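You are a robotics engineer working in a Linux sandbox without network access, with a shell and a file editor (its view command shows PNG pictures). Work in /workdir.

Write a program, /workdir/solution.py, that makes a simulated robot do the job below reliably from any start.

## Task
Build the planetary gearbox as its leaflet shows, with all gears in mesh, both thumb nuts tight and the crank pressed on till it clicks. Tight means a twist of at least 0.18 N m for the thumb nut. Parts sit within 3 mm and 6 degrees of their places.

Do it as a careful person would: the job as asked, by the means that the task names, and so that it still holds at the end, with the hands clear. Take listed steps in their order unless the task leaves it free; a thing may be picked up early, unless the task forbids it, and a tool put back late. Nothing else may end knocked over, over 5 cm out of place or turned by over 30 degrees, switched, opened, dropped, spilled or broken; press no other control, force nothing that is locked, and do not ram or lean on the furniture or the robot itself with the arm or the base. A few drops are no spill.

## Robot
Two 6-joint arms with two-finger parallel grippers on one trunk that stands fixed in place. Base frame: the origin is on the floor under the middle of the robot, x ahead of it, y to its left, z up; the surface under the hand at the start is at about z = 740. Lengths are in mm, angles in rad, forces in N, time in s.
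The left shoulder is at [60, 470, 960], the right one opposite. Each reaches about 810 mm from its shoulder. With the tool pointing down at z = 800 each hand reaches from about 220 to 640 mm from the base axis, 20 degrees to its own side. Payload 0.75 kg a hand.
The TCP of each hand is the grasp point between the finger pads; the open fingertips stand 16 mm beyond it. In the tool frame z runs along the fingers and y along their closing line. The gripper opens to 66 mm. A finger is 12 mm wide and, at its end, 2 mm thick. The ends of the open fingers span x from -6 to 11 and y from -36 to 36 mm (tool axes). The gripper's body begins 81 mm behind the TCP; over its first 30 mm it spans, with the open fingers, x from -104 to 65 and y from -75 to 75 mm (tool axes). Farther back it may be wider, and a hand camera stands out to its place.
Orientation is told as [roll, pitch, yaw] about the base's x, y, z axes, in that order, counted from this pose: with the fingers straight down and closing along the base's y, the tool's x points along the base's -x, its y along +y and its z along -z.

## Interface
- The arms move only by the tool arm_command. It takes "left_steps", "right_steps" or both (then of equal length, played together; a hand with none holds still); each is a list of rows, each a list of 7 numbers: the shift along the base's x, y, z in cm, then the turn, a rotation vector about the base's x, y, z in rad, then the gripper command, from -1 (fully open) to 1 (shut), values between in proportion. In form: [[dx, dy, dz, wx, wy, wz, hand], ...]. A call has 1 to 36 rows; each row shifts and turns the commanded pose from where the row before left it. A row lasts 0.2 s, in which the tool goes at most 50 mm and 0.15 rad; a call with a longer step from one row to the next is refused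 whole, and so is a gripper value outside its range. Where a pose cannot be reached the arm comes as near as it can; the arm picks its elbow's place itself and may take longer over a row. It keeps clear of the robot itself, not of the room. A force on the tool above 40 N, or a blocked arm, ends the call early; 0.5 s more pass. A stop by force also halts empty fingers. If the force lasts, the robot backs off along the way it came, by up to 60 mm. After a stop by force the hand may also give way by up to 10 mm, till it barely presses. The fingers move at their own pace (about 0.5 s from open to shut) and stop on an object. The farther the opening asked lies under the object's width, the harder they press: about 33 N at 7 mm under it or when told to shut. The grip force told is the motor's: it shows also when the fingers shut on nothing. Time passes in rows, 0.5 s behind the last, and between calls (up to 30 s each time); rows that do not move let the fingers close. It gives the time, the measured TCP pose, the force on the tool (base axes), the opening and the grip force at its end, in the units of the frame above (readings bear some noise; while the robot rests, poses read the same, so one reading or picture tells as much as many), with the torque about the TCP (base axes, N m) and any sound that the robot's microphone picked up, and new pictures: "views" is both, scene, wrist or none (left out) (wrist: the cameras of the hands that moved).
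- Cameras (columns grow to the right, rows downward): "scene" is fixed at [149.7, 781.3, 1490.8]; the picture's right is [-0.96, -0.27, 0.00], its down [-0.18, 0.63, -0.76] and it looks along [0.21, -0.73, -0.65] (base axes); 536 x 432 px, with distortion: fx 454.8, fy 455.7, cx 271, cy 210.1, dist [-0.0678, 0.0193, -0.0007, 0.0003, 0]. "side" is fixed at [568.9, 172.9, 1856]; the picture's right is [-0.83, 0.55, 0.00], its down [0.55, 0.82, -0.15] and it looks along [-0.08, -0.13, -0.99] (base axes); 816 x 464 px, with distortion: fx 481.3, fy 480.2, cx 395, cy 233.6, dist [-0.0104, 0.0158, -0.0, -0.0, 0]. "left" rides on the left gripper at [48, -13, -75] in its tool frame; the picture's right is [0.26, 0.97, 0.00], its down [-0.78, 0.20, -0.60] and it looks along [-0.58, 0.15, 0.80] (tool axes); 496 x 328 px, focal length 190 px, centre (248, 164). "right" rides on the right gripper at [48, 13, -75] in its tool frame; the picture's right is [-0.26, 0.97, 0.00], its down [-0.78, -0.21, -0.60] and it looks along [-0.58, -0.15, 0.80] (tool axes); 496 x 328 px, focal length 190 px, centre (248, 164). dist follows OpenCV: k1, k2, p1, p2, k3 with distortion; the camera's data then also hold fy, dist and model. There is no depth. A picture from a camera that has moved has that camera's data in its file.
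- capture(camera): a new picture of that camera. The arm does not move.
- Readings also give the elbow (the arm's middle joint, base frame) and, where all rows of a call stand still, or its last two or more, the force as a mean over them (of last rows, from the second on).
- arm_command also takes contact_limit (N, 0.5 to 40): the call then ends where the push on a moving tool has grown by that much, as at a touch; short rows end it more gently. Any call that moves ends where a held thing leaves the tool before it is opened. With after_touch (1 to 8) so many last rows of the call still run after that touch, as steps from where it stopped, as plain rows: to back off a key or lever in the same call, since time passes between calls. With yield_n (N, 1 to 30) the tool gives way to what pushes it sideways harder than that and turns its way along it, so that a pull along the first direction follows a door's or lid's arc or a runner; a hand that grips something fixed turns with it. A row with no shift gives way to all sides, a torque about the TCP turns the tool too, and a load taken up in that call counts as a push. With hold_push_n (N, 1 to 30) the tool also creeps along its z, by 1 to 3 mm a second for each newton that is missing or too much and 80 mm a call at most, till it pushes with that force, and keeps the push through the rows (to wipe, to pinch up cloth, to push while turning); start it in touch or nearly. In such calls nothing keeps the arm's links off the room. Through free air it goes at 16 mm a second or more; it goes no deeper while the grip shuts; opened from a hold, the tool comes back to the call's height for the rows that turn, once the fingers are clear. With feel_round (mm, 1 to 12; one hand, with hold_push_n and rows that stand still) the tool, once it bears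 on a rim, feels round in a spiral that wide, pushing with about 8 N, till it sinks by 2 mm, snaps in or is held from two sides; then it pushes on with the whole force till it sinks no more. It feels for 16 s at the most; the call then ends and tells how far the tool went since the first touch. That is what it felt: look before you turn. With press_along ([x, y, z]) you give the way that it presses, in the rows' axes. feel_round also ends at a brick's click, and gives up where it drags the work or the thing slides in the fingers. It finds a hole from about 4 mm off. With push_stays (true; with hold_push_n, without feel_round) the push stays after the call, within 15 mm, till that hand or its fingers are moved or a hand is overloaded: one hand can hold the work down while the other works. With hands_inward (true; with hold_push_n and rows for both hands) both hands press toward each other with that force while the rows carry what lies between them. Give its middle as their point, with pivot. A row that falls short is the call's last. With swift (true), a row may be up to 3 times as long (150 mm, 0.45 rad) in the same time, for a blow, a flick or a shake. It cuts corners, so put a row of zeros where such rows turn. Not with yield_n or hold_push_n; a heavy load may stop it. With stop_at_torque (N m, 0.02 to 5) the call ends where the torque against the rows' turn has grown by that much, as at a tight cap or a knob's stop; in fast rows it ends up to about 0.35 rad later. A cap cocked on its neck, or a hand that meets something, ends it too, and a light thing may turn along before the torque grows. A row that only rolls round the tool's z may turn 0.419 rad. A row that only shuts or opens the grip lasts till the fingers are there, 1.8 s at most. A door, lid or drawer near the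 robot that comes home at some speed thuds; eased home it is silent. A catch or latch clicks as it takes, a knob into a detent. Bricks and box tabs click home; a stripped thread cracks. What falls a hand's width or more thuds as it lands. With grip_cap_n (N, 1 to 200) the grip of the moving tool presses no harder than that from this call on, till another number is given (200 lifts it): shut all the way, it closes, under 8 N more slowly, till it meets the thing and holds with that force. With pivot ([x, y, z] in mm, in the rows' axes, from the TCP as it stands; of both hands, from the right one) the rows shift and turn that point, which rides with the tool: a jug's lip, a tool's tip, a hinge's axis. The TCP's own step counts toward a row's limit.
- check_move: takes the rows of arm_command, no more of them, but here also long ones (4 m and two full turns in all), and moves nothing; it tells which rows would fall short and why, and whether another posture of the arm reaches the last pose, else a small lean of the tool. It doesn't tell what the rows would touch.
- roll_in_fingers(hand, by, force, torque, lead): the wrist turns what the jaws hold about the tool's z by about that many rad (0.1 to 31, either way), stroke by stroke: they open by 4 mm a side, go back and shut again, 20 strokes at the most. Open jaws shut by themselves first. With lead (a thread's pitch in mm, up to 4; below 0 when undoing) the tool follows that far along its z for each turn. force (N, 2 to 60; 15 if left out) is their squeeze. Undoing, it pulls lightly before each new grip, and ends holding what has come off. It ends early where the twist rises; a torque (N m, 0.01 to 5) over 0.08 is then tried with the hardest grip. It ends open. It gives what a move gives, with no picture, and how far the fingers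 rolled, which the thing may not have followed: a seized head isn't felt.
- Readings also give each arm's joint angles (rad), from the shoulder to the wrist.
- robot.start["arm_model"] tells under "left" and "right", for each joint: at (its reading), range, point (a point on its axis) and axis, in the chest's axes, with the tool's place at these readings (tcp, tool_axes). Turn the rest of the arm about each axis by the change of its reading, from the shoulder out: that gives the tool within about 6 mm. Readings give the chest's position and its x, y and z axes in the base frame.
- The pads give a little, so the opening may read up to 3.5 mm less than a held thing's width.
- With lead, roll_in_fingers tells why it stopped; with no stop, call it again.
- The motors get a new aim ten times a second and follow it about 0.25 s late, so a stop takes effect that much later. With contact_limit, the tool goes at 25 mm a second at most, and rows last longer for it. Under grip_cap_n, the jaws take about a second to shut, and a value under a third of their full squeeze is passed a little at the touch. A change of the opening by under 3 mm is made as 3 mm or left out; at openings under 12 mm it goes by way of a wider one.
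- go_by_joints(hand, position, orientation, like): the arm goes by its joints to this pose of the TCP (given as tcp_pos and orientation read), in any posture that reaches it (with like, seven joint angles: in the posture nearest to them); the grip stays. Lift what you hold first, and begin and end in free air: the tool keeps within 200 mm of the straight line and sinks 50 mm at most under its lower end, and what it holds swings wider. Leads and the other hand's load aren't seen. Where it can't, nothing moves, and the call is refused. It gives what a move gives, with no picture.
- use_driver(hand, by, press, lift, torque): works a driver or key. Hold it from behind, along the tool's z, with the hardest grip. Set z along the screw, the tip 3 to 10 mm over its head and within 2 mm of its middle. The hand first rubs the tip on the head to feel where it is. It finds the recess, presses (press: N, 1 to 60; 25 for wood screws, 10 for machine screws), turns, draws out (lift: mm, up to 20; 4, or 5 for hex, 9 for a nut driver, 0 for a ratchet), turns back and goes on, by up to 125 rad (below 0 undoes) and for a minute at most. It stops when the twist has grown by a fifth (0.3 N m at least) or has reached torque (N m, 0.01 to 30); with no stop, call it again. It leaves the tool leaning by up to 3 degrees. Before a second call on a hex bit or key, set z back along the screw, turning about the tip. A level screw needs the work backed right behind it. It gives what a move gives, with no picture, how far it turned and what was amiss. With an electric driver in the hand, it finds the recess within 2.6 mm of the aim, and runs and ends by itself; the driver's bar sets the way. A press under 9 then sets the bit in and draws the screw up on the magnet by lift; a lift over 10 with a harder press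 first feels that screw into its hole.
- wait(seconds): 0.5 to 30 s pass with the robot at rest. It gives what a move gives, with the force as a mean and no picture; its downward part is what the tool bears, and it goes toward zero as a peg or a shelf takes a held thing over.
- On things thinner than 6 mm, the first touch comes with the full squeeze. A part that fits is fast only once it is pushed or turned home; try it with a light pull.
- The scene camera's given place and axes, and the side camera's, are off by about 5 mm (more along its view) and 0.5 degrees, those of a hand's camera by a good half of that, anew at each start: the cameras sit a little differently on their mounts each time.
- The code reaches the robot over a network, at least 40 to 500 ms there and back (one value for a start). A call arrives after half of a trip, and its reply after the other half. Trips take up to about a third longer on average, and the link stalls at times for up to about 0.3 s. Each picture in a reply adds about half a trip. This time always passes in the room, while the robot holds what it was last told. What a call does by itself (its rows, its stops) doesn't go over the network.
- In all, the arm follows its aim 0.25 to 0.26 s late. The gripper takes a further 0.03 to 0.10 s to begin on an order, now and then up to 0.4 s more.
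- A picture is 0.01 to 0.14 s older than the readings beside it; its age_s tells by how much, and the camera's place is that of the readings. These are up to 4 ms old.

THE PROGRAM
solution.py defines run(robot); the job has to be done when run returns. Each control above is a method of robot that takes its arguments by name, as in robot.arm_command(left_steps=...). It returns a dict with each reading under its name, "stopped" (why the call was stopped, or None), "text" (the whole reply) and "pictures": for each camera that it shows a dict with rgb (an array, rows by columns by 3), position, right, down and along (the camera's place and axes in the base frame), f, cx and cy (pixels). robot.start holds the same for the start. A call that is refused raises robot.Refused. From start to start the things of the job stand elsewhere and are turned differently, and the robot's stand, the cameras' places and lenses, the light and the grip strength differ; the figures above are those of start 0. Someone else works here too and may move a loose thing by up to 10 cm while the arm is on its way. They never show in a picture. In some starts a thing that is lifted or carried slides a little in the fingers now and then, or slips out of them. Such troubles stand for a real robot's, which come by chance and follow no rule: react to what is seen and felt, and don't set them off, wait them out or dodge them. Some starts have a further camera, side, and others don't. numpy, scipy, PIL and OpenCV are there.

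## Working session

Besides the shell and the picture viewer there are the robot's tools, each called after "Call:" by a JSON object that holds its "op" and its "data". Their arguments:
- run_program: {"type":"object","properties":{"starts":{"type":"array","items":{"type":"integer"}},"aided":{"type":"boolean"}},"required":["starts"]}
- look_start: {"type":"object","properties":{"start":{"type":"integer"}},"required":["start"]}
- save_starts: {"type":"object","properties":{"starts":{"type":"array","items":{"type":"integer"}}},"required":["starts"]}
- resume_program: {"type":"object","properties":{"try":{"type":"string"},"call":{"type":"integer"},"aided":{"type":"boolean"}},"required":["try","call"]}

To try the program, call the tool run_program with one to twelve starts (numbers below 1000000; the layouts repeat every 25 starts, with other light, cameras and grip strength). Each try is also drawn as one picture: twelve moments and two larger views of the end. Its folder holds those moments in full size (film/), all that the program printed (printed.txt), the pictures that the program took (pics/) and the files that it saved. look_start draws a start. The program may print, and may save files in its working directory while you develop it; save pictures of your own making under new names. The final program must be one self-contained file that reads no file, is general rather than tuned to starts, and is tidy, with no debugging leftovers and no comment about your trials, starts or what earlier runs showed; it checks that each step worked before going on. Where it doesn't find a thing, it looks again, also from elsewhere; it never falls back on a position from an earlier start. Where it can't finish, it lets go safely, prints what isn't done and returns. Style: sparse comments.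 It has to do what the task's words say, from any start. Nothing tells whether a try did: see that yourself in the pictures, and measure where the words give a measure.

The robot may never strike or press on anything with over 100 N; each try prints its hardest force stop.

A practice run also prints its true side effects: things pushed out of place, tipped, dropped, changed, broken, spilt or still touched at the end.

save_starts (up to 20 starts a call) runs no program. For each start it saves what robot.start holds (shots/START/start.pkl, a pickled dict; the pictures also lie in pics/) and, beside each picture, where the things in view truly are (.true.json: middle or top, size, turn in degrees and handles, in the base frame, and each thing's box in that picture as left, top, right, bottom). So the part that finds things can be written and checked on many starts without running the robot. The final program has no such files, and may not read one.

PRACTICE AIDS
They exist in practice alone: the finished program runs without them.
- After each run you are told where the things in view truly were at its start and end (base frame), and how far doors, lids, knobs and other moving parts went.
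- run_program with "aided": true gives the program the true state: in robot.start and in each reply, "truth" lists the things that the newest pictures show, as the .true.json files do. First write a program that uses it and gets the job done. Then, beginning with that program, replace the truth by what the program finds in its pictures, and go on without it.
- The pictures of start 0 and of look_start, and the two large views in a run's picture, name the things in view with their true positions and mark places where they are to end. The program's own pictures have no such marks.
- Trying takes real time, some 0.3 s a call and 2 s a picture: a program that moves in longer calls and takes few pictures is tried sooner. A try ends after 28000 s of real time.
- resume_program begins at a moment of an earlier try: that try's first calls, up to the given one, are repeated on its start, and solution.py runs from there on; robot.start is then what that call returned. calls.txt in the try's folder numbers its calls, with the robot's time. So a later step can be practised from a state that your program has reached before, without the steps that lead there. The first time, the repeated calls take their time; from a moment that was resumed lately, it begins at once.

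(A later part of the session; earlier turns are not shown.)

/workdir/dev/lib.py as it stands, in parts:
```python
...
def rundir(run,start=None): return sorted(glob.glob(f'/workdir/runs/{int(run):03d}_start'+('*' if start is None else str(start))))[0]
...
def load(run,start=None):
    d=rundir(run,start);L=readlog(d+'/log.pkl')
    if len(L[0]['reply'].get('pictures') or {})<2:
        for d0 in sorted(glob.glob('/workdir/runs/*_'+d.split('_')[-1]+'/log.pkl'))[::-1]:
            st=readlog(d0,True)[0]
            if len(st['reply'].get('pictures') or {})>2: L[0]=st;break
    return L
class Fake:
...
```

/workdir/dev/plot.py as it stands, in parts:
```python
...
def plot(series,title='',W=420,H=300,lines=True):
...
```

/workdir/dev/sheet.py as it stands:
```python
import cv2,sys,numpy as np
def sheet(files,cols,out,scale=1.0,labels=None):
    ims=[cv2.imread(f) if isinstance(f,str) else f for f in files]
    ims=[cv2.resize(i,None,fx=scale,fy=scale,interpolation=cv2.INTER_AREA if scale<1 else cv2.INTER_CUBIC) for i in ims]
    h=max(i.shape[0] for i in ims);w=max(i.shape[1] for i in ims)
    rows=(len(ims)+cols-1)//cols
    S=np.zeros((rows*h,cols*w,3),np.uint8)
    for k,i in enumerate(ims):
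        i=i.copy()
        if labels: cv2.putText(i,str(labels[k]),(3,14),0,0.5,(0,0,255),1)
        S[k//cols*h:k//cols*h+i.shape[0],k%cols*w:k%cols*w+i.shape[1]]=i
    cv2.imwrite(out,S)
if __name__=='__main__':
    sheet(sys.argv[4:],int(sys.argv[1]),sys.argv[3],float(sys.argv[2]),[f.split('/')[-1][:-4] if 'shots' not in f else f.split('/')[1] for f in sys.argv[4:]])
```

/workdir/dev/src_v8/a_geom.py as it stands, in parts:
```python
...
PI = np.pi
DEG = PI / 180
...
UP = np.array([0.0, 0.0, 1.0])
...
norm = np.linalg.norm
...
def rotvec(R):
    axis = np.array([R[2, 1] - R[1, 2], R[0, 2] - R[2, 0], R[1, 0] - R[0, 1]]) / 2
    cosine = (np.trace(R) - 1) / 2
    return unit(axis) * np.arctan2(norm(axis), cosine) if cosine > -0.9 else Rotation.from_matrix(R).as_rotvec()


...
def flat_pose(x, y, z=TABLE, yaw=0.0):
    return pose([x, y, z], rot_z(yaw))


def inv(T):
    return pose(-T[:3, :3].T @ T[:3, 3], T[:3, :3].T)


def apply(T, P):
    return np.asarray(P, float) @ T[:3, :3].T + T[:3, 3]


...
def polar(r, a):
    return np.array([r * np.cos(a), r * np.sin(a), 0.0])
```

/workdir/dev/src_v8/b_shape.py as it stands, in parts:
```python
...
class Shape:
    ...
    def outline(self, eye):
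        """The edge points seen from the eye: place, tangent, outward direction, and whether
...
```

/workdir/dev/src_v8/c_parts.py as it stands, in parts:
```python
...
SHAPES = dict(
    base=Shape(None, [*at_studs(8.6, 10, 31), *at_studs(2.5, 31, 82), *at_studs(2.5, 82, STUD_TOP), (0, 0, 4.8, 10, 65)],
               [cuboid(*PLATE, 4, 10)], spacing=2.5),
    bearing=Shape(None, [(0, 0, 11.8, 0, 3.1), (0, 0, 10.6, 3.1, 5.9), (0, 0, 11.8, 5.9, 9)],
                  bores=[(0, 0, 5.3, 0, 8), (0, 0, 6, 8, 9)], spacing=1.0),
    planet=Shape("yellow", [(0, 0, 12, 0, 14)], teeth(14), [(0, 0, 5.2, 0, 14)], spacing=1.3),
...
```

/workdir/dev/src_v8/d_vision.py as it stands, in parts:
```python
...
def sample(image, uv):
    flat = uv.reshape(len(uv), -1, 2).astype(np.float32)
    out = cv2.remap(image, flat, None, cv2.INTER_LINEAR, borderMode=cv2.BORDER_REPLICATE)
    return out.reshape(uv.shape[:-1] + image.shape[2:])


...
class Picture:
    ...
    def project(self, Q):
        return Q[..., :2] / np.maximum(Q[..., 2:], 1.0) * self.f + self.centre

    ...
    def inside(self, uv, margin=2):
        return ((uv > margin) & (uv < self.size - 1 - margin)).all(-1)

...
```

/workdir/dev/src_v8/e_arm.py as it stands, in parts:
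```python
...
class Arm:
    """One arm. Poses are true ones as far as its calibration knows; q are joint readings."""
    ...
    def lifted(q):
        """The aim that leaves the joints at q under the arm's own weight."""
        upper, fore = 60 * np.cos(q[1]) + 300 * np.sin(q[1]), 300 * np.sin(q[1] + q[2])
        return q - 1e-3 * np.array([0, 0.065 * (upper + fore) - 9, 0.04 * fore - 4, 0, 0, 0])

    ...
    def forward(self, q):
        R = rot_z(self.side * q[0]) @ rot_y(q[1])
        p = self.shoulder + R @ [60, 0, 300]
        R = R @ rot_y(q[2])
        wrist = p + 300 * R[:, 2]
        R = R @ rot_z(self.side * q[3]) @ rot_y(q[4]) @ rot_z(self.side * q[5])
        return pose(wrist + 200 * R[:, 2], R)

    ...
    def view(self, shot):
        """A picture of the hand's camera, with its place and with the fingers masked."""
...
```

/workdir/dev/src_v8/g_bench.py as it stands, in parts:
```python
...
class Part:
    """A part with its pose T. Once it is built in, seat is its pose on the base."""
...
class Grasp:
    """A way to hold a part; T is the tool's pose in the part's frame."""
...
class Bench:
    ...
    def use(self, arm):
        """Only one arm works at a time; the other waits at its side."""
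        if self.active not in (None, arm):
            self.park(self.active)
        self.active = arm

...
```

```bash
cd /workdir && cat dev/seg.py | head -40; python3 dev/seg.py 047:15 205 232 | cut -c1-200
```

```text
exec(open('/workdir/dev/fits.py').read().split("if __name__")[0])
# python3 dev/seg.py RUN:START A B [name]: calls, misses, truth
L=load(*sys.argv[1].split(':'));a,b=int(sys.argv[2]),int(sys.argv[3]);name=sys.argv[4] if len(sys.argv)>4 else None
np.set_printoptions(precision=1)
n=0
for e in L:
    if e['kind']=='call': n=e['n']
    if not a<=n<=b: continue
    if e['kind']=='call':
        r=e['reply']
        if e['name']=='capture':
            T=[t for t in r.get('truth') or [] if NAMES.get(t['name'])==name]
            print(n,'look',[(t['centre'],t['yaw'],t['tilt']) for t in T][:6])
        else:
            h='left' if 'left_steps' in e['args'] else 'right'
            print(n,h[0],r[h+'_tcp_pos'],'F',r[h+'_ft_force'],'w',r[h+'_gripper_width'],(r['stopped'] or '')[30:70],r.get('heard') or '')
    elif e['kind']=='go': print('     miss',e['miss'],'q1 %.3f'%e['q'][1])
    elif e['kind']=='fit' and e['who'] in('sight','<listcomp>') and e['eye'] is not None: print('     ',e['parts'][0][0],'%.2f %.2f'%(e['score'],e['share']),(e['eye']@e['T'])[:3,3])
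    elif e['kind']=='note': print('  >>',e['text'][:110])
205 l [385.7, 355.5, 760.3] F [-0.9, -0.4, 1.8] w 25.7  
     miss [0.5 0.4 0.8] q1 0.420
206 look []
      ring 0.63 0.41 [356.4 318.5 740.9]
      ring 0.63 0.41 [356.4 318.5 740.9]
207 l [385.5, 355.3, 760.0] F [-1.8, 0.0, 5.2] w 10.7  
  >> [207] pick ring left lean 0 at [356.4 318.5 740.9] w 10.7 cost 3.1
208 l [339.4, 42.7, 878.7] F [-4.6, 7.1, -0.5] w 10.7  
     miss [-0.5  0.6  4.5] q1 0.619
209 look []
  >> [209] slid ring [5.8 0.7 6.9] [ 1.9 -3.7 -5.2]
210 l [350.0, 41.1, 872.3] F [0.3, -2.0, 1.5] w 10.7  
     miss [ 1.9 -0.8  1.6] q1 0.694
211 l [349.9, 41.9, 869.5] F [1.7, -1.2, 1.8] w 10.7  
     miss [ 1.8  0.  -1.2] q1 0.702
212 l [348.7, 41.4, 871.4] F [1.6, -0.8, 1.3] w 10.7  
     miss [ 0.6 -0.5  0.7] q1 0.700
213 look []
214 l [351.5, 43.6, 861.3] F [0.8, -1.3, 0.9] w 10.7  
     miss [ 2.6  0.9 -0.4] q1 0.704
215 l [349.7, 43.8, 861.6] F [0.1, 0.0, 0.6] w 10.7  
     miss [ 0.8  1.1 -0.1] q1 0.701
216 l [348.7, 42.8, 862.0] F [0.4, -0.9, 1.3] w 10.7  
     miss [-0.2  0.   0.3] q1 0.701
217 look []
218 l [348.8, 42.8, 854.6] F [1.1, -2.3, 1.3] w 10.7  
     miss [-0.  -0.1  0.6] q1 0.707
219 l [348.9, 42.7, 847.1] F [0.5, -1.6, 1.9] w 10.7  
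     miss [ 0.2 -0.2  0.5] q1 0.716
220 l [349.1, 42.8, 841.8] F [1.9, -0.8, 4.0] w 10.7  
     miss [ 0.4 -0.1  2.7] q1 0.721
221 l [349.1, 42.5, 833.9] F [0.7, 0.5, 1.0] w 10.7  
     miss [ 0.5 -0.4  0.1] q1 0.735
222 l [349.0, 42.7, 825.5] F [-0.2, -1.0, 1.2] w 10.7  
     miss [ 0.4 -0.3 -0.4] q1 0.746
223 l [349.3, 42.8, 816.2] F [-0.6, 1.1, 1.6] w 10.7  
     miss [ 0.8 -0.2 -1.3] q1 0.763
224 l [349.2, 42.8, 808.4] F [-0.2, 0.5, 1.1] w 10.7  
     miss [ 0.8 -0.2  0.2] q1 0.774
225 l [348.8, 42.7, 800.8] F [0.2, -2.0, 1.5] w 10.7  
     miss [ 0.5 -0.3  0.4] q1 0.787
226 l [349.1, 42.7, 794.6] F [-0.2, -0.3, 5.3] w 10.7  
     miss [ 0.9 -0.3  1.5] q1 0.797
  >> [226] lower ring short -1.0 miss [-0.9  0.3] F [-0.2 -0.3  5.3]
  >> [226] inserted ring [ 0.9 -1.  -1.2]
227 l [349.1, 42.6, 794.5] F [-0.9, -0.2, -1.1] w 10.7  
228 l [349.2, 42.7, 794.6] F [-0.6, -0.3, -0.7] w 16.6  
229 l [348.7, 43.5, 876.1] F [0.2, -0.3, -2.9] w 16.6  
     miss [-1.3  1.  -2.4] q1 0.687
230 look []
  >> [230] stands ring 0.1 True score 0.67 [-0.5  0.2] None
  >> [230] STEP 5 the planet
231 l [303.4, 454.5, 935.4] F [3.7, -1.1, -0.1] w 16.6  
     miss [ 1.9  1.2 -2.7] q1 -0.289
232 r [391.2, -204.7, 803.5] F [-4.6, -3.3, 1.3] w 66.0  
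     miss [-1.1 -2.  -3.5] q1 0.501
```

```bash
cd /workdir && cat dev/show.py; python3 dev/show.py m 047:15 206 209 213 217 230 256
```

```text
exec(open('/workdir/dev/lib.py').read())
# show.py m|r RUN:START n... : pictures with the best fit of each kind drawn
def grab(rs,ns):
    f=open(rundir(*rs.split(':'))+'/log.pkl','rb');S={};F={};n=0
    while n<=max(ns):
        try: e=pickle.load(f)
        except EOFError: break
        if e['kind']=='call':
            n=e['n']
            if n in ns and e['name']=='capture': S[n]=e
        if e['kind']=='fit' and n in ns:
            k=(n,e['parts'][0][0])
            if k not in F or e['score']>F[k]['score']: F[k]=e
    return S,F
if __name__=='__main__':
    ims=[];lab=[];sc=float(os.environ.get('SC',1.3));rs=None;jobs=[]
    for a in sys.argv[2:]:
        if ':' in a: jobs.append((a,[]))
        else: jobs[-1][1].append(int(a))
    for rs,ns in jobs:
        S,F=grab(rs,ns)
        for n in S:
            pic=Picture(S[n]['reply']['pictures'][S[n]['args']['camera']])
            items=[(SHAPES[nm],f['T']@p) for (m,_),f in F.items() if m==n for nm,p in f['parts']] if sys.argv[1]=='m' else []
            ims.append(overlay(pic,items,box=sc));lab.append(f'{rs} {n}')
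    sheet(ims,2,'/workdir/dev/v/a.png',labels=lab)
```

View /workdir/dev/v/a.png

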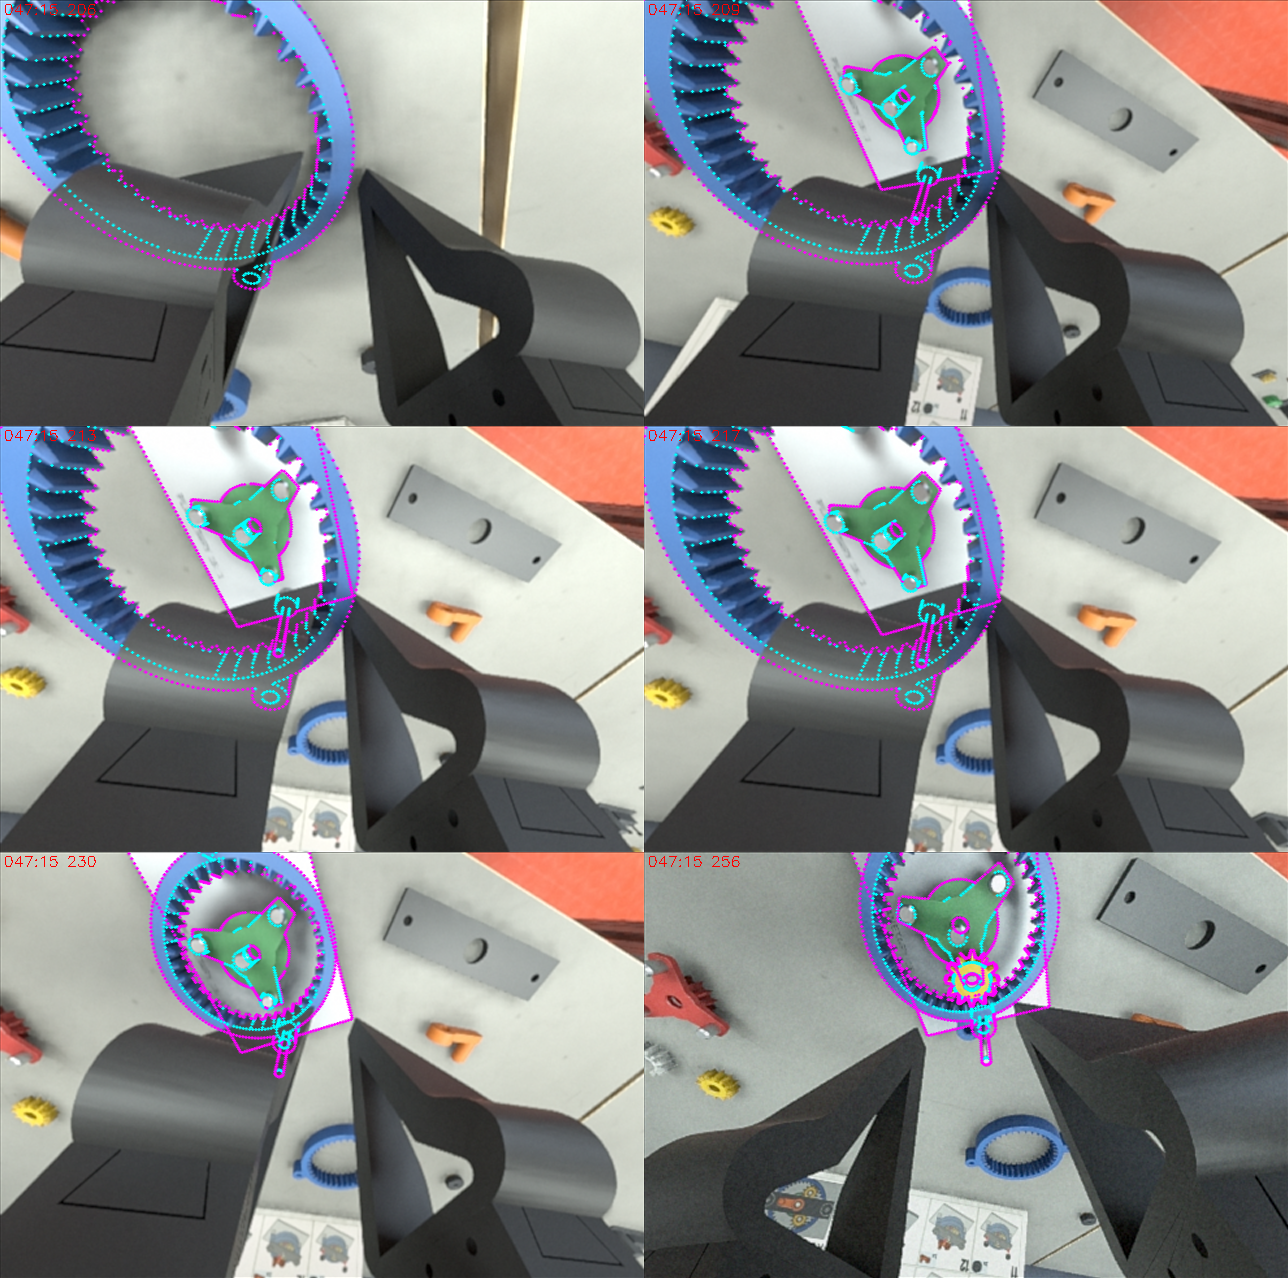

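```bash
cd /workdir && cat > /tmp/ear.py <<'EOF'
exec(open('/workdir/dev/lib.py').read())
st=pickle.load(open('/workdir/shots/0/start.pkl','rb'))
np.set_printoptions(precision=0)
part=Part('ring',flat_pose(400,0))
for h in ('left','right'):
  arm=Arm(Fake(st),h);arm.width=10.7;pic=arm.view(st['pictures'][h])
  for flip in (0,PI):
    out=[]
    for a in np.arange(25,160,10):
        g=Grasp(arm,part,polar(48.6,a*DEG)+5*UP,a*DEG+flip,11.5,0)
        T=inv(arm.mount)@inv(g.T);P,_,_,b=SHAPES['ring'].outline(inv(T)[:3,3])
        P=P[norm(P[:,:2],axis=1)>57];uv=pic.project(apply(T,P));ok=pic.inside(uv,3)&(sample(pic.free,uv[:,None])[:,0]>.5)
        out.append('%d:%d/%d'%(a,(ok&(P[:,0]>0)).sum(),(ok&(P[:,0]<0)).sum()))
    print(h,flip>0,' '.join(out))
EOF
python3 /tmp/ear.py; grep -h "slid ring" runs/04[0-7]*/notes.txt | cut -c1-80; grep -n "" runs/047_start29/notes.txt | sed -n '/STEP 10/,$p' | head -50 | cut -c1-150
```

```text
left False 25:19/0 35:39/0 45:22/0 55:0/0 65:0/0 75:0/0 85:0/0 95:0/0 105:0/0 115:0/2 125:1/15 135:23/34 145:35/34 155:29/46
left True 25:37/0 35:37/0 45:36/0 55:37/0 65:29/0 75:25/0 85:30/0 95:33/0 105:35/0 115:25/22 125:18/39 135:17/31 145:21/17 155:33/4
right False 25:8/35 35:23/25 45:45/20 55:40/20 65:20/28 75:0/37 85:0/34 95:0/28 105:0/25 115:0/29 125:0/38 135:0/35 145:0/35 155:1/40
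right True 25:47/27 35:36/36 45:34/22 55:17/0 65:3/0 75:0/0 85:0/0 95:0/0 105:0/0 115:0/0 125:0/10 135:0/28 145:0/40 155:0/17
[333] slid ring [0.2 0.  0.3] [ 0.1 -0.2 -2.1]
[475] slid ring [-0.7  0.2  0.2] [-0.2  0.5  2.4]
[305] slid ring [ 8.4 -0.1  1. ] [-0.5 -8.   5.3]
[320] slid ring [ 0.4  0.1 -0.5] [-0.8 11.1  0.9]
[338] slid ring [ 1.  -0.  -1.6] [ 0.3  7.6 -0.5]
[379] slid ring [-0.3 -0.  -2.1] [ 0.4 15.8 -0. ]
[441] slid ring [ 1.5 -0.1 -0.2] [ 0.2  0.2 -1.6]
[459] slid ring [-1.  -0.1  1.8] [ 0.1 -5.4 -1.9]
[640] slid ring [ 0.3  0.2 -0.1] [-0.2  0.   1.6]
[345] slid ring [1.  0.2 0.1] [0.2 0.2 1. ]
[190] slid ring [ 0.6 -0.1 -0.1] [ 0.7  0.  -2.1]
[219] slid ring [0.6 0.1 0.6] [-0.   0.   1.7]
[217] slid ring [ 0.2 -0.1  0.1] [ 0.4 -3.2 -2.7]
[207] slid ring [1.1 0.4 1.8] [-0.2  1.8 -3.3]
[209] slid ring [5.8 0.7 6.9] [ 1.9 -3.7 -5.2]
[294] slid ring [-0.2  0.1  0.2] [-0.1  0.6  2.1]
[226] slid ring [ 0.1 -0.3 -0.5] [-0.9  0.6  3.1]
[256] slid ring [ 0.5 -0.   1. ] [ 1.  -7.7 -0. ]
[447] slid ring [3.3 0.1 3.9] [-0.1  2.7 -3.6]
[195] slid ring [-0.2  0.1  0. ] [-0.   0.1 -2.1]
[400] slid ring [0.1 0.1 0.1] [-0.3  0.2 -2.2]
[242] slid ring [-0.5 -0.2 -0.9] [-0.7 -1.9  3.2]
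[425] slid ring [0.1 0.1 0.2] [0.2 0.2 2.4]
62:[477] STEP 10 the planet
63:[491] pick planet right lean 0 at [ 346.  -353.3  740. ] w 32.0 cost 1.1
64:[509] lower planet short -1.9 miss [0. 0.] F [0.9 0.  1.4]
65:[509] inserted planet [ 0.4 -0.2  2.1]
66:[513] stands planet -0.6 True score 0.65 [ 0.1 -0.3] None
67:[513] STEP 11 the planet
68:[524] pick planet right lean -12 at [ 671.3 -426.1  740.8] w 32.0 cost 2.2
69:[530] lower planet short 0.6 miss [-0.   0.1] F [-4.6 -1.1  5.4]
70:[533] put [ 582.5 -392.4  740. ]
71:[557] pick planet right lean 0 at [ 582.5 -392.8  740.5] w 32.0 cost 1.1
72:[570] lower planet short -3.7 miss [1.3 0.3] F [-3.1 -3.4  1.4]
73:[570] inserted planet [-1.2  1.2  0.3]
74:[574] stands planet 0.7 True score 0.58 [ 0.4 -0.7] None
75:[574] STEP 12 the planet
76:[590] pick planet right lean -40 at [ 732.7 -285.9  741.4] w 32.0 cost 4.4
77:[593] lower planet short 25.7 miss [-1.1 -0.3] F [ 5.7  0.5 -3.2]
78:[593] TROUBLE the planet can't be put down there
79:[601] lower planet short 2.1 miss [4.  0.4] F [-7.8 -2.4  3.8]
80:[604] put [ 732.7 -285.9  741.4]
81:[648] search 17 []
82:[662] pick planet right lean -35 at [ 726.3 -286.8  740.9] w 32.0 cost 4.2
83:[665] lower planet short 23.0 miss [-1.3  0.8] F [ 6.6  0.3 -2.8]
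84:[665] TROUBLE the planet can't be put down there
85:[672] lower planet short 1.2 miss [3.5 1.3] F [-10.7  -3.5   3.5]
86:[675] put [ 726.3 -286.8  740.9]
87:[719] search 17 []
88:[733] pick planet right lean -35 at [ 719.9 -288.8  740.9] w 32.0 cost 4.0
89:[736] lower planet short 21.6 miss [-0.6  1.5] F [ 6.2 -0.6 -2.5]
90:[736] TROUBLE the planet can't be put down there
91:[744] lower planet short 1.2 miss [5.2 2.3] F [-11.1  -3.1   2.6]
92:[747] put [ 719.9 -288.8  740.9]
93:[791] search 17 []
94:[807] pick planet right lean -35 at [ 712.5 -292.9  740.7] w 32.0 cost 3.8
95:[813] lower planet short 1.0 miss [0.6 0.8] F [-5.4 -1.5  5.5]
96:[816] put [ 567.5 -317.4  740. ]
97:[833] pick planet right lean 0 at [ 567.9 -318.9  740. ] w 32.0 cost 1.1
98:[860] lower planet short 7.4 miss [2.9 3.9] F [ 6.3 10.5  5.7]
99:[865] lower planet short 7.4 miss [3.2 2.3] F [ 7.4 11.8  4.7]
100:[866] STOP stopped in row 7 (right hand): the held thing left the tool; the commanded pose is now the measured one
101:[866] TROUBLE the right arm was stopped on its way: stopped in row 7 (right hand): the held thing left the tool; the commanded pose is now the mea
102:[994] search 16 ['planet']
103:[996] stands planet 5.2 False score 0.06 [0.2 0.4] None
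104:[1003] TROUBLE the planet wasn't gripped
105:[1131] search 16 ['planet']
106:[1133] stands planet -1.7 False score 0.07 [-0.4 -0.2] None
107:[1140] TROUBLE the planet wasn't gripped
108:[1268] search 16 ['planet']
109:[1270] stands planet 0.0 False score 0.11 [-0.  -1.2] None
110:[1277] TROUBLE the planet wasn't gripped
111:[1277] TROUBLE the planet wasn't gripped
```

```bash
cd /workdir && python3 dev/seg.py 047:29 590 594 | cut -c1-200;  python3 dev/seg.py 047:29 833 867 | cut -c1-160; python3 dev/show.py m 047:29 574 835 841 847 852 857
```

```text
590 r [725.3, -282.9, 761.9] F [-7.5, -1.3, 2.4] w 32.0  
  >> [590] pick planet right lean -40 at [ 732.7 -285.9  741.4] w 32.0 cost 4.4
591 r [571.2, -344.3, 787.5] F [-4.3, 0.2, 2.3] w 32.0  
     miss [ 9.6  4.  -0.5] q1 0.636
592 look []
593 r [562.6, -348.1, 784.6] F [5.7, 0.5, -3.2] w 32.0  
     miss [1.1 0.3 5.1] q1 0.620
  >> [593] lower planet short 25.7 miss [-1.1 -0.3] F [ 5.7  0.5 -3.2]
  >> [593] TROUBLE the planet can't be put down there
594 r [721.0, -284.6, 792.6] F [-9.8, -2.8, 2.1] w 32.0  
     miss [-4.5 -1.6  2.7] q1 1.007
833 r [567.8, -314.6, 761.3] F [-2.5, -0.8, 1.3] w 32.0  
  >> [833] pick planet right lean 0 at [ 567.9 -318.9  740. ] w 32.0 cost 1.1
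834 r [371.4, 27.5, 874.4] F [2.9, 4.0, -1.0] w 32.0  
     miss [-9.6 -1.7 10.3] q1 0.978
835 look []
836 r [380.2, 25.9, 865.8] F [4.4, 7.3, 1.2] w 32.0  
     miss [-1.8 -3.6 14.6] q1 1.003
837 r [379.5, 26.7, 863.2] F [1.1, 2.9, 2.3] w 32.0  
     miss [-2.5 -2.8 12. ] q1 1.009
838 r [378.6, 23.5, 854.6] F [-7.1, -10.9, -0.2] w 32.0  
     miss [-3.5 -6.   3.4] q1 1.025
839 r [379.9, 26.7, 855.9] F [2.0, 1.3, 1.5] w 32.0  
     miss [-2.1 -2.8  4.7] q1 1.023
840 r [379.5, 25.5, 853.8] F [-2.1, -4.7, 0.9] w 32.0  
     miss [-2.5 -4.   2.6] q1 1.041
841 r [378.6, 23.3, 846.2] F [-4.2, -8.2, -1.4] w 32.0  
     miss [-3.5 -6.2 -5. ] q1 1.042
842 r [378.1, 24.0, 847.6] F [0.6, 1.3, -0.8] w 32.0  
     miss [-3.9 -5.5 -3.6] q1 1.041
843 look []
844 r [380.6, 26.9, 839.6] F [-0.2, -0.1, 0.9] w 32.0  
     miss [-1.3 -1.7 -2.2] q1 1.043
845 r [376.0, 25.1, 836.3] F [-6.2, -10.8, 0.8] w 32.0  
     miss [-5.9 -3.5 -5.5] q1 1.050
846 r [380.5, 24.6, 836.0] F [-6.7, -10.9, 0.2] w 32.0  
     miss [-1.4 -4.  -5.8] q1 1.058
847 r [379.7, 26.0, 834.1] F [2.8, 3.4, 2.3] w 32.0  
     miss [-2.2 -2.6 -7.7] q1 1.053
848 r [379.2, 24.4, 834.2] F [-5.7, -8.9, 0.3] w 32.0  
     miss [-2.7 -4.2 -7.6] q1 1.047
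849 r [378.4, 24.4, 834.7] F [-4.1, -5.3, -0.3] w 32.0  
     miss [-3.5 -4.2 -7.1] q1 1.050
850 r [379.0, 24.0, 835.4] F [0.2, 0.7, -0.7] w 32.0  
     miss [-2.9 -4.6 -6.4] q1 1.040
851 look []
852 r [379.2, 25.4, 836.3] F [1.8, 1.0, 0.2] w 32.0  
     miss [-2.1 -3.2 -5.6] q1 1.039
853 r [378.5, 24.6, 837.7] F [1.5, 1.3, 0.0] w 32.0  
     miss [-2.8 -4.  -4.2] q1 1.033
854 r [377.1, 23.1, 838.2] F [0.1, -0.1, -0.5] w 32.0  
     miss [-4.2 -5.4 -3.7] q1 1.018
855 r [375.5, 22.9, 841.9] F [-5.2, -9.0, -0.6] w 32.0  
     miss [-5.8 -5.6  0. ] q1 1.004
856 r [377.0, 21.5, 840.9] F [-6.9, -8.6, -0.6] w 32.0  
     miss [-4.3 -7.  -1. ] q1 1.006
857 r [375.3, 20.9, 840.1] F [-2.0, -3.8, 0.2] w 32.0  
     miss [-6.  -7.6 -1.8] q1 0.985
858 r [373.9, 17.2, 838.8] F [-4.4, -8.0, -0.6] w 32.0  
     miss [ -7.4 -11.2  -3. ] q1 0.968
859 r [376.7, 21.8, 834.1] F [5.5, 9.8, 3.7] w 32.0  
     miss [-4.6 -6.9  3.3] q1 0.980
860 r [378.4, 24.8, 833.8] F [6.3, 10.5, 5.7] w 32.0  
     miss [-2.9 -3.9  7.7] q1 0.979
  >> [860] lower planet short 7.4 miss [2.9 3.9] F [ 6.3 10.5  5.7]
861 r [377.4, 23.7, 833.7] F [-0.8, -0.3, 3.8] w 32.0  
862 r [377.0, 22.2, 833.7] F [-3.8, -5.5, 3.1] w 32.0  
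863 r [376.9, 22.0, 833.5] F [4.5, 6.8, 7.6] w 32.0  
864 r [376.6, 22.0, 833.6] F [1.8, 4.1, 5.2] w 32.0  
865 r [378.1, 26.4, 833.8] F [7.4, 11.8, 4.7] w 32.0  
     miss [-3.2 -2.3  8.2] q1 0.990
  >> [865] lower planet short 7.4 miss [3.2 2.3] F [ 7.4 11.8  4.7]
866 r [374.6, 23.7, 880.7] F [2.0, 2.7, 2.2] w 0.0  the held thing left the tool; the comma 
  >> [866] STOP stopped in row 7 (right hand): the held thing left the tool; the commanded pose is now the measured
     miss [-3.8 -4.6 16.5] q1 0.916
  >> [866] TROUBLE the right arm was stopped on its way: stopped in row 7 (right hand): the held thing left the too
867 r [367.4, -4.2, 978.9] F [-6.2, -8.8, -3.7] w 65.9  
     miss [ 0.  -1.2 -4.2] q1 0.857
```

```bash
cd /workdir && cat > /tmp/g.py <<'EOF'
exec(open('/workdir/dev/lib.py').read())
L=load(*sys.argv[1].split(':'));a,b=int(sys.argv[2]),int(sys.argv[3]);n=0
np.set_printoptions(precision=0,suppress=True)
for e in L:
    if e['kind']=='call': n=e['n'];last=e
    if a<=n<=b and e['kind']=='go':
        print(n,'want',1000*e['want'],'q-want',1000*(e['q']-e['want']),'lag',1000*e['lag'].mean(0),1000*(e['lag'][0]-e['lag'][1])/2,'aim-want',1000*(e['aim']-Arm.lifted(e['want'])))
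EOF
python3 /tmp/g.py 047:29 574 594; echo; python3 /tmp/g.py 047:29 817 860
```

```text
575 want [ 239. 1005.  938.  251.  518. -341.] q-want [ -5. -19.  45.  22. -22. -35.] lag [  1. -18.  27.   2.  -8.  -7.] [ 5. 15.  4.  2.  2.  5.] aim-want [  5.  33. -31.  -4.  10.  12.]
577 want [ 241. 1056.  937.  259.  468. -344.] q-want [ -4. -20.  37.  24.  -9. -35.] lag [ -1. -16.  29.   8. -11. -15.] [ 5. 14.  5.  2.  2.  5.] aim-want [  7.  30. -34.  -6.  10.  10.]
578 want [ 241. 1056.  937.  259.  468. -344.] q-want [ -1. -14.  26.  13. -12. -23.] lag [ -2. -23.  41.  15. -14. -26.] [ 6. 16.  9.  1.  1.  2.] aim-want [  8.  39. -50. -15.  14.  24.]
579 want [ 241. 1056.  937.  259.  468. -344.] q-want [ -0.  -9.  22.   5. -10. -10.] lag [ -3. -27.  50.  20. -18. -34.] [ 6. 18.  9.  1.  1.  2.] aim-want [  9.  45. -59. -19.  18.  32.]
580 want [ 241. 1056.  937.  259.  468. -344.] q-want [  1.  -6.  10.  -9. -10.  12.] lag [ -3. -30.  57.  21. -22. -37.] [ 6. 19.  9.  1.  1.  2.] aim-want [  9.  49. -66. -21.  21.  35.]
582 want [ 241. 1087.  929.  268.  445. -353.] q-want [ -4.  -7.  18.   7. -10. -12.] lag [ -2. -32.  60.  19. -25. -33.] [ 6. 20.  9.  2.  1.  3.] aim-want [ -3.  52. -69. -17.  24.  30.]
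583 want [ 241. 1087.  929.  268.  445. -353.] q-want [ 1.  0.  8.  8. -5. -5.] lag [ -4. -35.  66.  21. -28. -37.] [ 5. 21.  9.  1.  1.  2.] aim-want [  9.  55. -75. -20.  27.  35.]
584 want [ 241. 1087.  929.  268.  445. -353.] q-want [-1. -2.  7.  0. -8.  1.] lag [ -4. -35.  69.  23. -30. -38.] [ 5. 21.  9.  1.  1.  2.] aim-want [ -2.  55. -78. -22.  29.  37.]
585 want [ 241. 1087.  929.  268.  445. -353.] q-want [-0. -1.  7.  1. -7. -4.] lag [ -4. -35.  71.  23. -32. -38.] [ 5. 21.  9.  1.  1.  2.] aim-want [  9.  56. -80. -22.  32.  36.]
586 want [ 241. 1087.  929.  268.  445. -353.] q-want [ -1.  -8.   7.  13. -11. -10.] lag [ -4. -35.  73.  24. -34. -39.] [ 5. 21.  9.  1.  1.  2.] aim-want [  4.  56. -82. -23.  34.  37.]
587 want [ 241. 1087.  929.  268.  445. -353.] q-want [ -0.   0.   6.   8.   1. -12.] lag [ -4. -38.  76.  28. -38. -42.] [ 5. 22.  9.  1.  1.  2.] aim-want [  9.  60. -85. -27.  37.  41.]
588 want [ 241. 1087.  929.  268.  445. -353.] q-want [ 0.  2.  6.  7. -2. -9.] lag [ -4. -38.  77.  30. -38. -46.] [ 5. 22.  9.  1.  1.  2.] aim-want [  4.  60. -86. -30.  37.  44.]
591 want [   77.   605.  1847.  1317.   440. -1840.] q-want [ -7.  32. -50.  -5.  41.  -6.] lag [ -4. -37.  79.  33. -38. -49.] [ 5. 22.  9.  1.  1.  2.] aim-want [ -1.  59. -88. -32.  38.  47.]
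593 want [   77.   626.  1845.  1357.   435. -1884.] q-want [ -7.  -6.  -1.  11.  21. -26.] lag [ -5. -14.  32.  18. -10. -31.] [ 5. 16.  7.  2.  2.  3.] aim-want [ 10.  -2. -25. -16.   9.  27.]
594 want [ 241. 1034.  946.  253.  480. -338.] q-want [ -3. -27.  47.  25. -22. -37.] lag [ -5. -14.  32.  18. -10. -31.] [ 5. 16.  7.  2.  2.  3.] aim-want [ 10.  30. -38. -19.  12.  34.]

818 want [ 296.  797. 1184.    4. 1156.    9.] q-want [  0. -29.  43. -15. -25.  -1.] lag [ -7. -14.  23.  14.  -1. -26.] [ 5. 14.  6.  2.  2.  4.] aim-want [ 12.  28. -28. -16.   3.  30.]
820 want [ 296.  847. 1198.    5. 1091.   14.] q-want [ -0. -23.  36. -10. -20.   1.] lag [ -4. -17.  26.   3.  -8. -15.] [ 5. 13.  5.  2.  2.  4.] aim-want [  4.  30. -21.  -2.   6.  20.]
821 want [ 296.  847. 1198.    5. 1091.   14.] q-want [ -1. -22.  39.  -5.  -9. -13.] lag [ -2. -17.  26.  -1. -11.  -9.] [ 5. 13.  5.  2.  2.  4.] aim-want [  2.  29. -21.   3.   9.   4.]
822 want [ 296.  847. 1198.    5. 1091.   14.] q-want [ -2. -14.  24.  -3.  -9. -10.] lag [ -2. -24.  39.  -3. -14. -13.] [ 5. 15.  2.  3.  1.  3.] aim-want [  7.  39. -37.   5.  13.  16.]
823 want [ 296.  847. 1198.    5. 1091.   14.] q-want [ -1. -10.  15.   3. -16.  -7.] lag [ -2. -28.  47.  -3. -17. -16.] [ 6. 17.  2.  3.  1.  4.] aim-want [  8.  45. -45.   6.  16.  20.]
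825 want [ 296.  873. 1202.    5. 1061.    9.] q-want [-2. -3. 11. -5. -3. -1.] lag [ -3. -31.  51.  -3. -22. -19.] [ 6. 18.  2.  3.  1.  5.] aim-want [  8.  50. -49.  -0.  21.  24.]
826 want [ 296.  873. 1202.    5. 1061.    9.] q-want [ -2.  -8.  13.   5. -13.  -3.] lag [ -3. -32.  55.  -4. -23. -19.] [ 6. 19.  2.  2.  1.  5.] aim-want [  9.  51. -53.   6.  22.  24.]
827 want [ 296.  873. 1202.    5. 1061.    9.] q-want [-1.  0.  8. -2.  4. -0.] lag [ -4. -35.  59.  -3. -27. -20.] [ 6. 20.  2.  1.  1.  5.] aim-want [ 10.  55. -57.   1.  26.  25.]
828 want [ 296.  873. 1202.    5. 1061.    9.] q-want [-1. -1.  8.  1. -6. -1.] lag [ -4. -35.  62.  -3. -25. -20.] [ 6. 20.  2.  1.  1.  6.] aim-want [ 11.  55. -60.   4.  24.  25.]
829 want [ 296.  873. 1202.    5. 1061.    9.] q-want [-0.  1.  1. -2.  4.  1.] lag [ -4. -35.  64.  -3. -27. -20.] [ 7. 20.  2.  1.  1.  6.] aim-want [ 11.  55. -62.   2.  27.  26.]
830 want [ 296.  873. 1202.    5. 1061.    9.] q-want [ -1.  -4.   2.   5.  -8. -11.] lag [ -5. -35.  65.  -3. -26. -20.] [ 7. 20.  2.  1.  1.  5.] aim-want [ 11.  55. -63.   4.  24.  14.]
831 want [ 296.  873. 1202.    5. 1061.    9.] q-want [-1. -1.  4. -1. -1.  0.] lag [ -5. -37.  65.  -2. -29. -23.] [ 7. 20.  2.  1.  1.  4.] aim-want [ 12.  57. -63.   1.  28.  27.]
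834 want [ 997. 1078.  443.    6. 1614. -153.] q-want [  12. -100.  162.    1.  -78.    8.] lag [ -5. -37.  67.  -2. -29. -23.] [ 7. 21.  2.  1.  1.  4.] aim-want [ 12.  16. -65.   3.  28.  19.]
836 want [ 998. 1096.  450.    1. 1594. -114.] q-want [  1. -93. 134.  -5. -66.   0.] lag [  0. -50.  88.  -1. -40. -11.] [ 6. 16.  4.  2.  2.  4.] aim-want [ -6.  34. -84.  -1.  39.  16.]
837 want [ 998. 1096.  450.    1. 1594. -114.] q-want [  0. -87. 131.   2. -67.  -2.] lag [  0. -80. 131.  -2. -62. -11.] [6. 5. 2. 1. 1. 4.] aim-want [  -7.   75. -129.    3.   61.    7.]
838 want [ 998. 1096.  450.    1. 1594. -114.] q-want [  0. -71. 129.  -3. -57.  -0.] lag [   1. -108.  174.   -1.  -84.  -12.] [6. 5. 2. 1. 1. 4.] aim-want [  -1.  103. -172.    1.   83.   16.]
839 want [ 998. 1096.  450.    1. 1594. -114.] q-want [  1. -73. 129.  -1. -73.  -1.] lag [   1. -131.  216.   -2. -102.  -12.] [6. 5. 2. 1. 1. 4.] aim-want [  -1.  126. -214.    3.  101.   16.]
840 want [ 998. 1096.  450.    1. 1594. -114.] q-want [  0. -55.  99.  -0. -45.  -2.] lag [   1. -155.  258.   -2. -126.  -12.] [6. 5. 2. 1. 1. 4.] aim-want [  -7.  150. -256.    3.  125.   16.]
841 want [ 998. 1096.  450.    1. 1594. -114.] q-want [ -0. -54. 123.  -2. -59.  -1.] lag [   1. -172.  290.   -3. -140.  -13.] [6. 5. 2. 1. 1. 5.] aim-want [  -1.  167. -288.    3.  140.   17.]
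842 want [ 998. 1096.  450.    1. 1594. -114.] q-want [  1. -55. 120.  -0. -57.  -0.] lag [   1. -190.  330.   -3. -160.  -13.] [6. 5. 2. 1. 1. 5.] aim-want [  -1.  185. -328.    4.  159.   18.]
844 want [ 996. 1072.  529.    5. 1533. -123.] q-want [ -1. -30.  66.   2. -42.  -5.] lag [   1. -207.  369.   -3. -178.  -13.] [6. 5. 2. 1. 1. 5.] aim-want [  -7.  212. -367.    4.  177.    8.]
845 want [ 996. 1072.  529.    5. 1533. -123.] q-want [  5. -23.  63.   1. -23.   1.] lag [   0. -217.  391.   -3. -192.  -15.] [6. 9. 2. 1. 1. 4.] aim-want [   6.  225. -389.    2.  191.   19.]
846 want [ 996. 1072.  529.    5. 1533. -123.] q-want [ -1. -14.  47.  -1. -21.  -5.] lag [   2. -224.  411.   -2. -199.  -14.] [ 6. 11.  2.  1.  1.  4.] aim-want [  -7.  236. -409.    1.  198.   10.]
847 want [ 996. 1072.  529.    5. 1533. -123.] q-want [  1. -19.  63.  -2. -39.  -1.] lag [   1. -229.  426.   -3. -206.  -16.] [ 5. 13.  2.  1.  1.  3.] aim-want [   4.  242. -424.    4.  205.   19.]
848 want [ 996. 1072.  529.    5. 1533. -123.] q-want [ -0. -25.  75.   0. -41.  -1.] lag [   2. -235.  447.   -3. -219.  -16.] [ 5. 16.  2.  1.  1.  3.] aim-want [  -7.  250. -445.    5.  218.   19.]
849 want [ 996. 1072.  529.    5. 1533. -123.] q-want [ -0. -22.  67.   4. -31.   0.] lag [   2. -243.  471.   -3. -232.  -16.] [ 5. 19.  2.  1.  1.  3.] aim-want [  -2.  262. -469.    3.  231.   19.]
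850 want [ 996. 1072.  529.    5. 1533. -123.] q-want [  0. -32.  84.  -2. -44.   0.] lag [   2. -250.  493.   -3. -242.  -16.] [ 5. 21.  2.  1.  1.  3.] aim-want [  -2.  271. -491.    2.  241.   16.]
852 want [ 996. 1063.  546.    6. 1522.  -88.] q-want [ -0. -24.  66.   0. -38.  -5.] lag [   2. -260.  520.   -4. -256.  -16.] [ 5. 23.  2.  1.  1.  3.] aim-want [  -2.  283. -518.    5.  256.   19.]
853 want [ 996. 1063.  546.    6. 1522.  -88.] q-want [  1. -30.  73.  -1. -37.  -0.] lag [   2. -268.  542.   -4. -269.  -18.] [ 5. 23.  2.  1.  1.  4.] aim-want [  -2.  290. -540.    3.  268.   22.]
854 want [ 996. 1063.  546.    6. 1522.  -88.] q-want [ -1. -45. 101.   5. -50.  -1.] lag [   2. -278.  565.   -4. -281.  -18.] [ 5. 23.  2.  1.  1.  4.] aim-want [  -7.  300. -563.    5.  280.   22.]
855 want [ 996. 1063.  546.    6. 1522.  -88.] q-want [  3. -59. 116.   1. -53.   2.] lag [   2. -292.  598.   -2. -297.  -18.] [ 5. 23.  2.  1.  1.  4.] aim-want [   4.  315. -596.    1.  296.   23.]
856 want [ 996. 1063.  546.    6. 1522.  -88.] q-want [ -1. -57. 114.   1. -51.  -1.] lag [   2. -311.  636.   -2. -314.  -18.] [ 5. 23.  2.  1.  1.  4.] aim-want [  -7.  334. -634.    1.  313.   14.]
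857 want [ 996. 1063.  546.    6. 1522.  -88.] q-want [  3. -78. 158.  -3. -82.   3.] lag [   2. -330.  673.   -1. -331.  -18.] [ 5. 23.  2.  1.  1.  4.] aim-want [   3.  352. -671.    0.  330.   22.]
858 want [ 996. 1063.  546.    6. 1522.  -88.] q-want [  1. -95. 197.  -4. -98.  -1.] lag [   3. -355.  725.   -2. -357.  -17.] [ 4. 23.  2.  1.  1.  4.] aim-want [  -7.  377. -723.    3.  356.   13.]
859 want [ 996. 1070.  569.    6. 1492.  -88.] q-want [  0. -90. 166.  -1. -93.   0.] lag [   3. -385.  789.   -4. -389.  -17.] [ 4. 23.  2.  1.  1.  3.] aim-want [  -8.  408. -791.    5.  390.   21.]
860 want [ 996. 1073.  579.    6. 1479.  -88.] q-want [   0.  -94.  159.    1. -100.    2.] lag [   3. -385.  789.   -4. -389.  -17.] [ 4. 23.  2.  1.  1.  3.] aim-want [  -3.  408. -791.    5.  390.   17.]
```

```bash
cd /workdir && cat > /tmp/g2.py <<'EOF'
exec(open('/workdir/dev/lib.py').read())
np.set_printoptions(precision=0,suppress=True)
for d in sorted(glob.glob('/workdir/runs/04[37]_start*')):
    f=open(d+'/log.pkl','rb');M={'left':[],'right':[]};n=0
    while True:
        try: e=pickle.load(f)
        except Exception: break
        if e['kind']=='call': n=e['n']
        if e['kind']=='go': M[e['hand']].append(np.r_[n,1000*e['lag'].mean(0),e['want'][2]])
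    for h,m in M.items():
        if len(m)>100:
            m=np.array(m);big=m[np.abs(m[:,3])>20]
            print(d[-11:],h[0],'p95',np.percentile(np.abs(m[:,1:7]),95,axis=0),'max',np.abs(m[:,1:7]).max(0),'first big',big[:1,0],len(big))
EOF
python3 /tmp/g2.py
```

```text
/043_start1 l p95 [ 3. 27. 63.  6. 43. 11.] max [ 4. 34. 83.  8. 51. 16.] first big [608.] 55
/043_start1 r p95 [ 6. 20. 35.  4. 20.  6.] max [ 7. 25. 43.  9. 23.  9.] first big [463.] 85
043_start15 l p95 [2. 7. 7. 5. 4. 4.] max [ 3. 23. 11.  6. 15.  6.] first big [] 0
043_start19 l p95 [ 3.  8. 11.  5.  8.  5.] max [ 4. 14. 12.  7.  9.  7.] first big [] 0
043_start19 r p95 [ 5.  8. 17.  4.  5.  7.] max [ 8. 13. 29.  6. 11. 10.] first big [284.] 8
/043_start2 l p95 [ 4. 29. 57.  6. 28.  9.] max [ 6. 50. 90.  8. 47. 12.] first big [449.] 154
/043_start2 r p95 [ 2.  8. 11.  3.  8.  4.] max [ 4. 11. 15.  9. 11.  9.] first big [] 0
043_start20 l p95 [12. 32. 51. 11. 26. 25.] max [19. 42. 79. 15. 44. 32.] first big [344.] 119
043_start20 r p95 [ 3. 10. 16.  5. 13.  5.] max [ 4. 14. 24.  7. 16.  8.] first big [321.] 6
043_start23 l p95 [ 2.  7. 11.  3.  8.  3.] max [ 5. 17. 35.  4. 22.  6.] first big [820.] 1
043_start23 r p95 [4. 6. 7. 3. 6. 4.] max [ 6. 11. 13.  4.  9.  6.] first big [] 0
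043_start24 l p95 [ 3. 11. 25.  8. 16.  7.] max [ 5. 20. 44. 13. 30. 12.] first big [316.] 21
043_start24 r p95 [ 4. 11. 20.  5. 12.  6.] max [10. 25. 46.  8. 24. 11.] first big [449.] 27
/043_start3 l p95 [ 4. 18. 30.  5. 18. 12.] max [ 5. 23. 41.  5. 32. 17.] first big [648.] 45
/043_start3 r p95 [ 3. 12. 18.  7. 12.  5.] max [ 6. 17. 27. 11. 18.  7.] first big [464.] 10
047_start15 l p95 [ 5. 12. 16.  7. 10.  4.] max [ 7. 22. 40. 10. 20. 11.] first big [527.] 8
047_start15 r p95 [ 9. 24. 41.  3. 19.  6.] max [15. 33. 47.  4. 28.  9.] first big [323.] 68
047_start24 l p95 [ 5. 20. 28.  7. 21. 14.] max [21. 36. 40. 16. 31. 17.] first big [1007.] 51
047_start24 r p95 [ 10.  70. 145.  11.  76.  34.] max [ 16. 426. 884.  28. 435.  41.] first big [248.] 312
047_start26 l p95 [ 9. 30. 41.  8. 16. 13.] max [12. 44. 62. 10. 26. 16.] first big [438.] 73
047_start26 r p95 [ 8. 23. 31. 12. 14. 10.] max [11. 33. 56. 17. 25. 16.] first big [499.] 49
047_start29 l p95 [ 3. 13. 26.  4. 12.  4.] max [ 4. 24. 46.  7. 23.  6.] first big [765.] 23
047_start29 r p95 [  6.  93. 159.  18.  79.  34.] max [ 10. 385. 789.  54. 389.  63.] first big [344.] 245
047_start30 l p95 [ 9. 27. 36.  8. 16. 13.] max [13. 35. 59. 10. 20. 21.] first big [678.] 54
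047_start30 r p95 [  8.  65. 120.  10.  60.  26.] max [ 11.  71. 132.  41.  69.  56.] first big [295.] 191
047_start31 l p95 [ 3. 10. 29.  5. 24. 12.] max [ 4. 19. 42.  6. 32. 14.] first big [787.] 28
047_start31 r p95 [ 5. 42. 75. 14. 35. 12.] max [11. 50. 85. 16. 43. 16.] first big [354.] 171
```

```bash
cd /workdir && cat > /tmp/g3.py <<'EOF'
exec(open('/workdir/dev/lib.py').read())
import matplotlib;matplotlib.use('Agg');import matplotlib.pyplot as plt
st=pickle.load(open('/workdir/shots/0/start.pkl','rb'))
jobs=[a.split('/') for a in sys.argv[1:]]
fig,ax=plt.subplots(len(jobs),1,figsize=(14,3.2*len(jobs)))
for (rs,h),a in zip(jobs,ax):
    arm=Arm(Fake(st),h);f=open(rundir(*rs.split(':'))+'/log.pkl','rb');M=[];n=0
    while True:
        try: e=pickle.load(f)
        except Exception: break
        if e['kind']=='call': n=e['n']
        if e['kind']=='go' and e['hand']==h and e['free']:
            A,B=arm.forward(e['aim']),arm.forward(Arm.lifted(e['q']))
            M.append(np.r_[n,(B-A)[:3,3],rotvec(B[:3,:3]@A[:3,:3].T)*200])
    M=np.array(M)
    for k,c in enumerate('rgb'): a.plot(M[:,0],M[:,1+k],c+'.-',lw=.5,ms=3);a.plot(M[:,0],M[:,4+k],c+'+',ms=3,alpha=.3)
    a.set_title(rs+h);a.grid();a.set_ylim(-40,40)
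plt.tight_layout();plt.savefig('/workdir/dev/v/a.png',dpi=90)
EOF
python3 /tmp/g3.py 047:30/right 047:29/right 047:26/left 043:2/left
```

```text
Traceback (most recent call last):
  File "/tmp/g3.py", line 2, in <module>
    import matplotlib;matplotlib.use('Agg');import matplotlib.pyplot as plt
    ^^^^^^^^^^^^^^^^^
ModuleNotFoundError: No module named 'matplotlib'
```

```bash
cd /workdir && cat > dev/drift.py <<'EOF'
exec(open('/workdir/dev/lib.py').read())
st=pickle.load(open('/workdir/shots/0/start.pkl','rb'));ims=[]
for rs,h in [a.split('/') for a in sys.argv[1:]]:
    arm=Arm(Fake(st),h);f=open(rundir(*rs.split(':'))+'/log.pkl','rb');n=0;im=np.full((260,1420,3),255,np.uint8)
    for y in range(-30,31,10): cv2.line(im,(0,130-4*y),(1420,130-4*y),(200,200,200) if y else (0,0,0))
    for x in range(0,1400,100): cv2.line(im,(x,0),(x,260),(220,220,220));cv2.putText(im,str(x),(x,255),0,.4,0)
    cv2.putText(im,rs+h,(5,15),0,.5,0)
    while True:
        try: e=pickle.load(f)
        except Exception: break
        if e['kind']=='call': n=e['n']
        if e['kind']=='go' and e['hand']==h and e['free']:
            A,B=arm.forward(e['aim']),arm.forward(Arm.lifted(e['q']))
            for v,c in zip((B-A)[:3,3],((0,0,255),(0,160,0),(255,0,0))): cv2.circle(im,(n,int(130-4*v)),2,c,-1)
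    ims.append(im)
cv2.imwrite('/workdir/dev/v/a.png',np.vstack(ims))
EOF
python3 dev/drift.py 047:30/right 047:29/right 047:26/left 043:2/left
```

```text
(no output)
```

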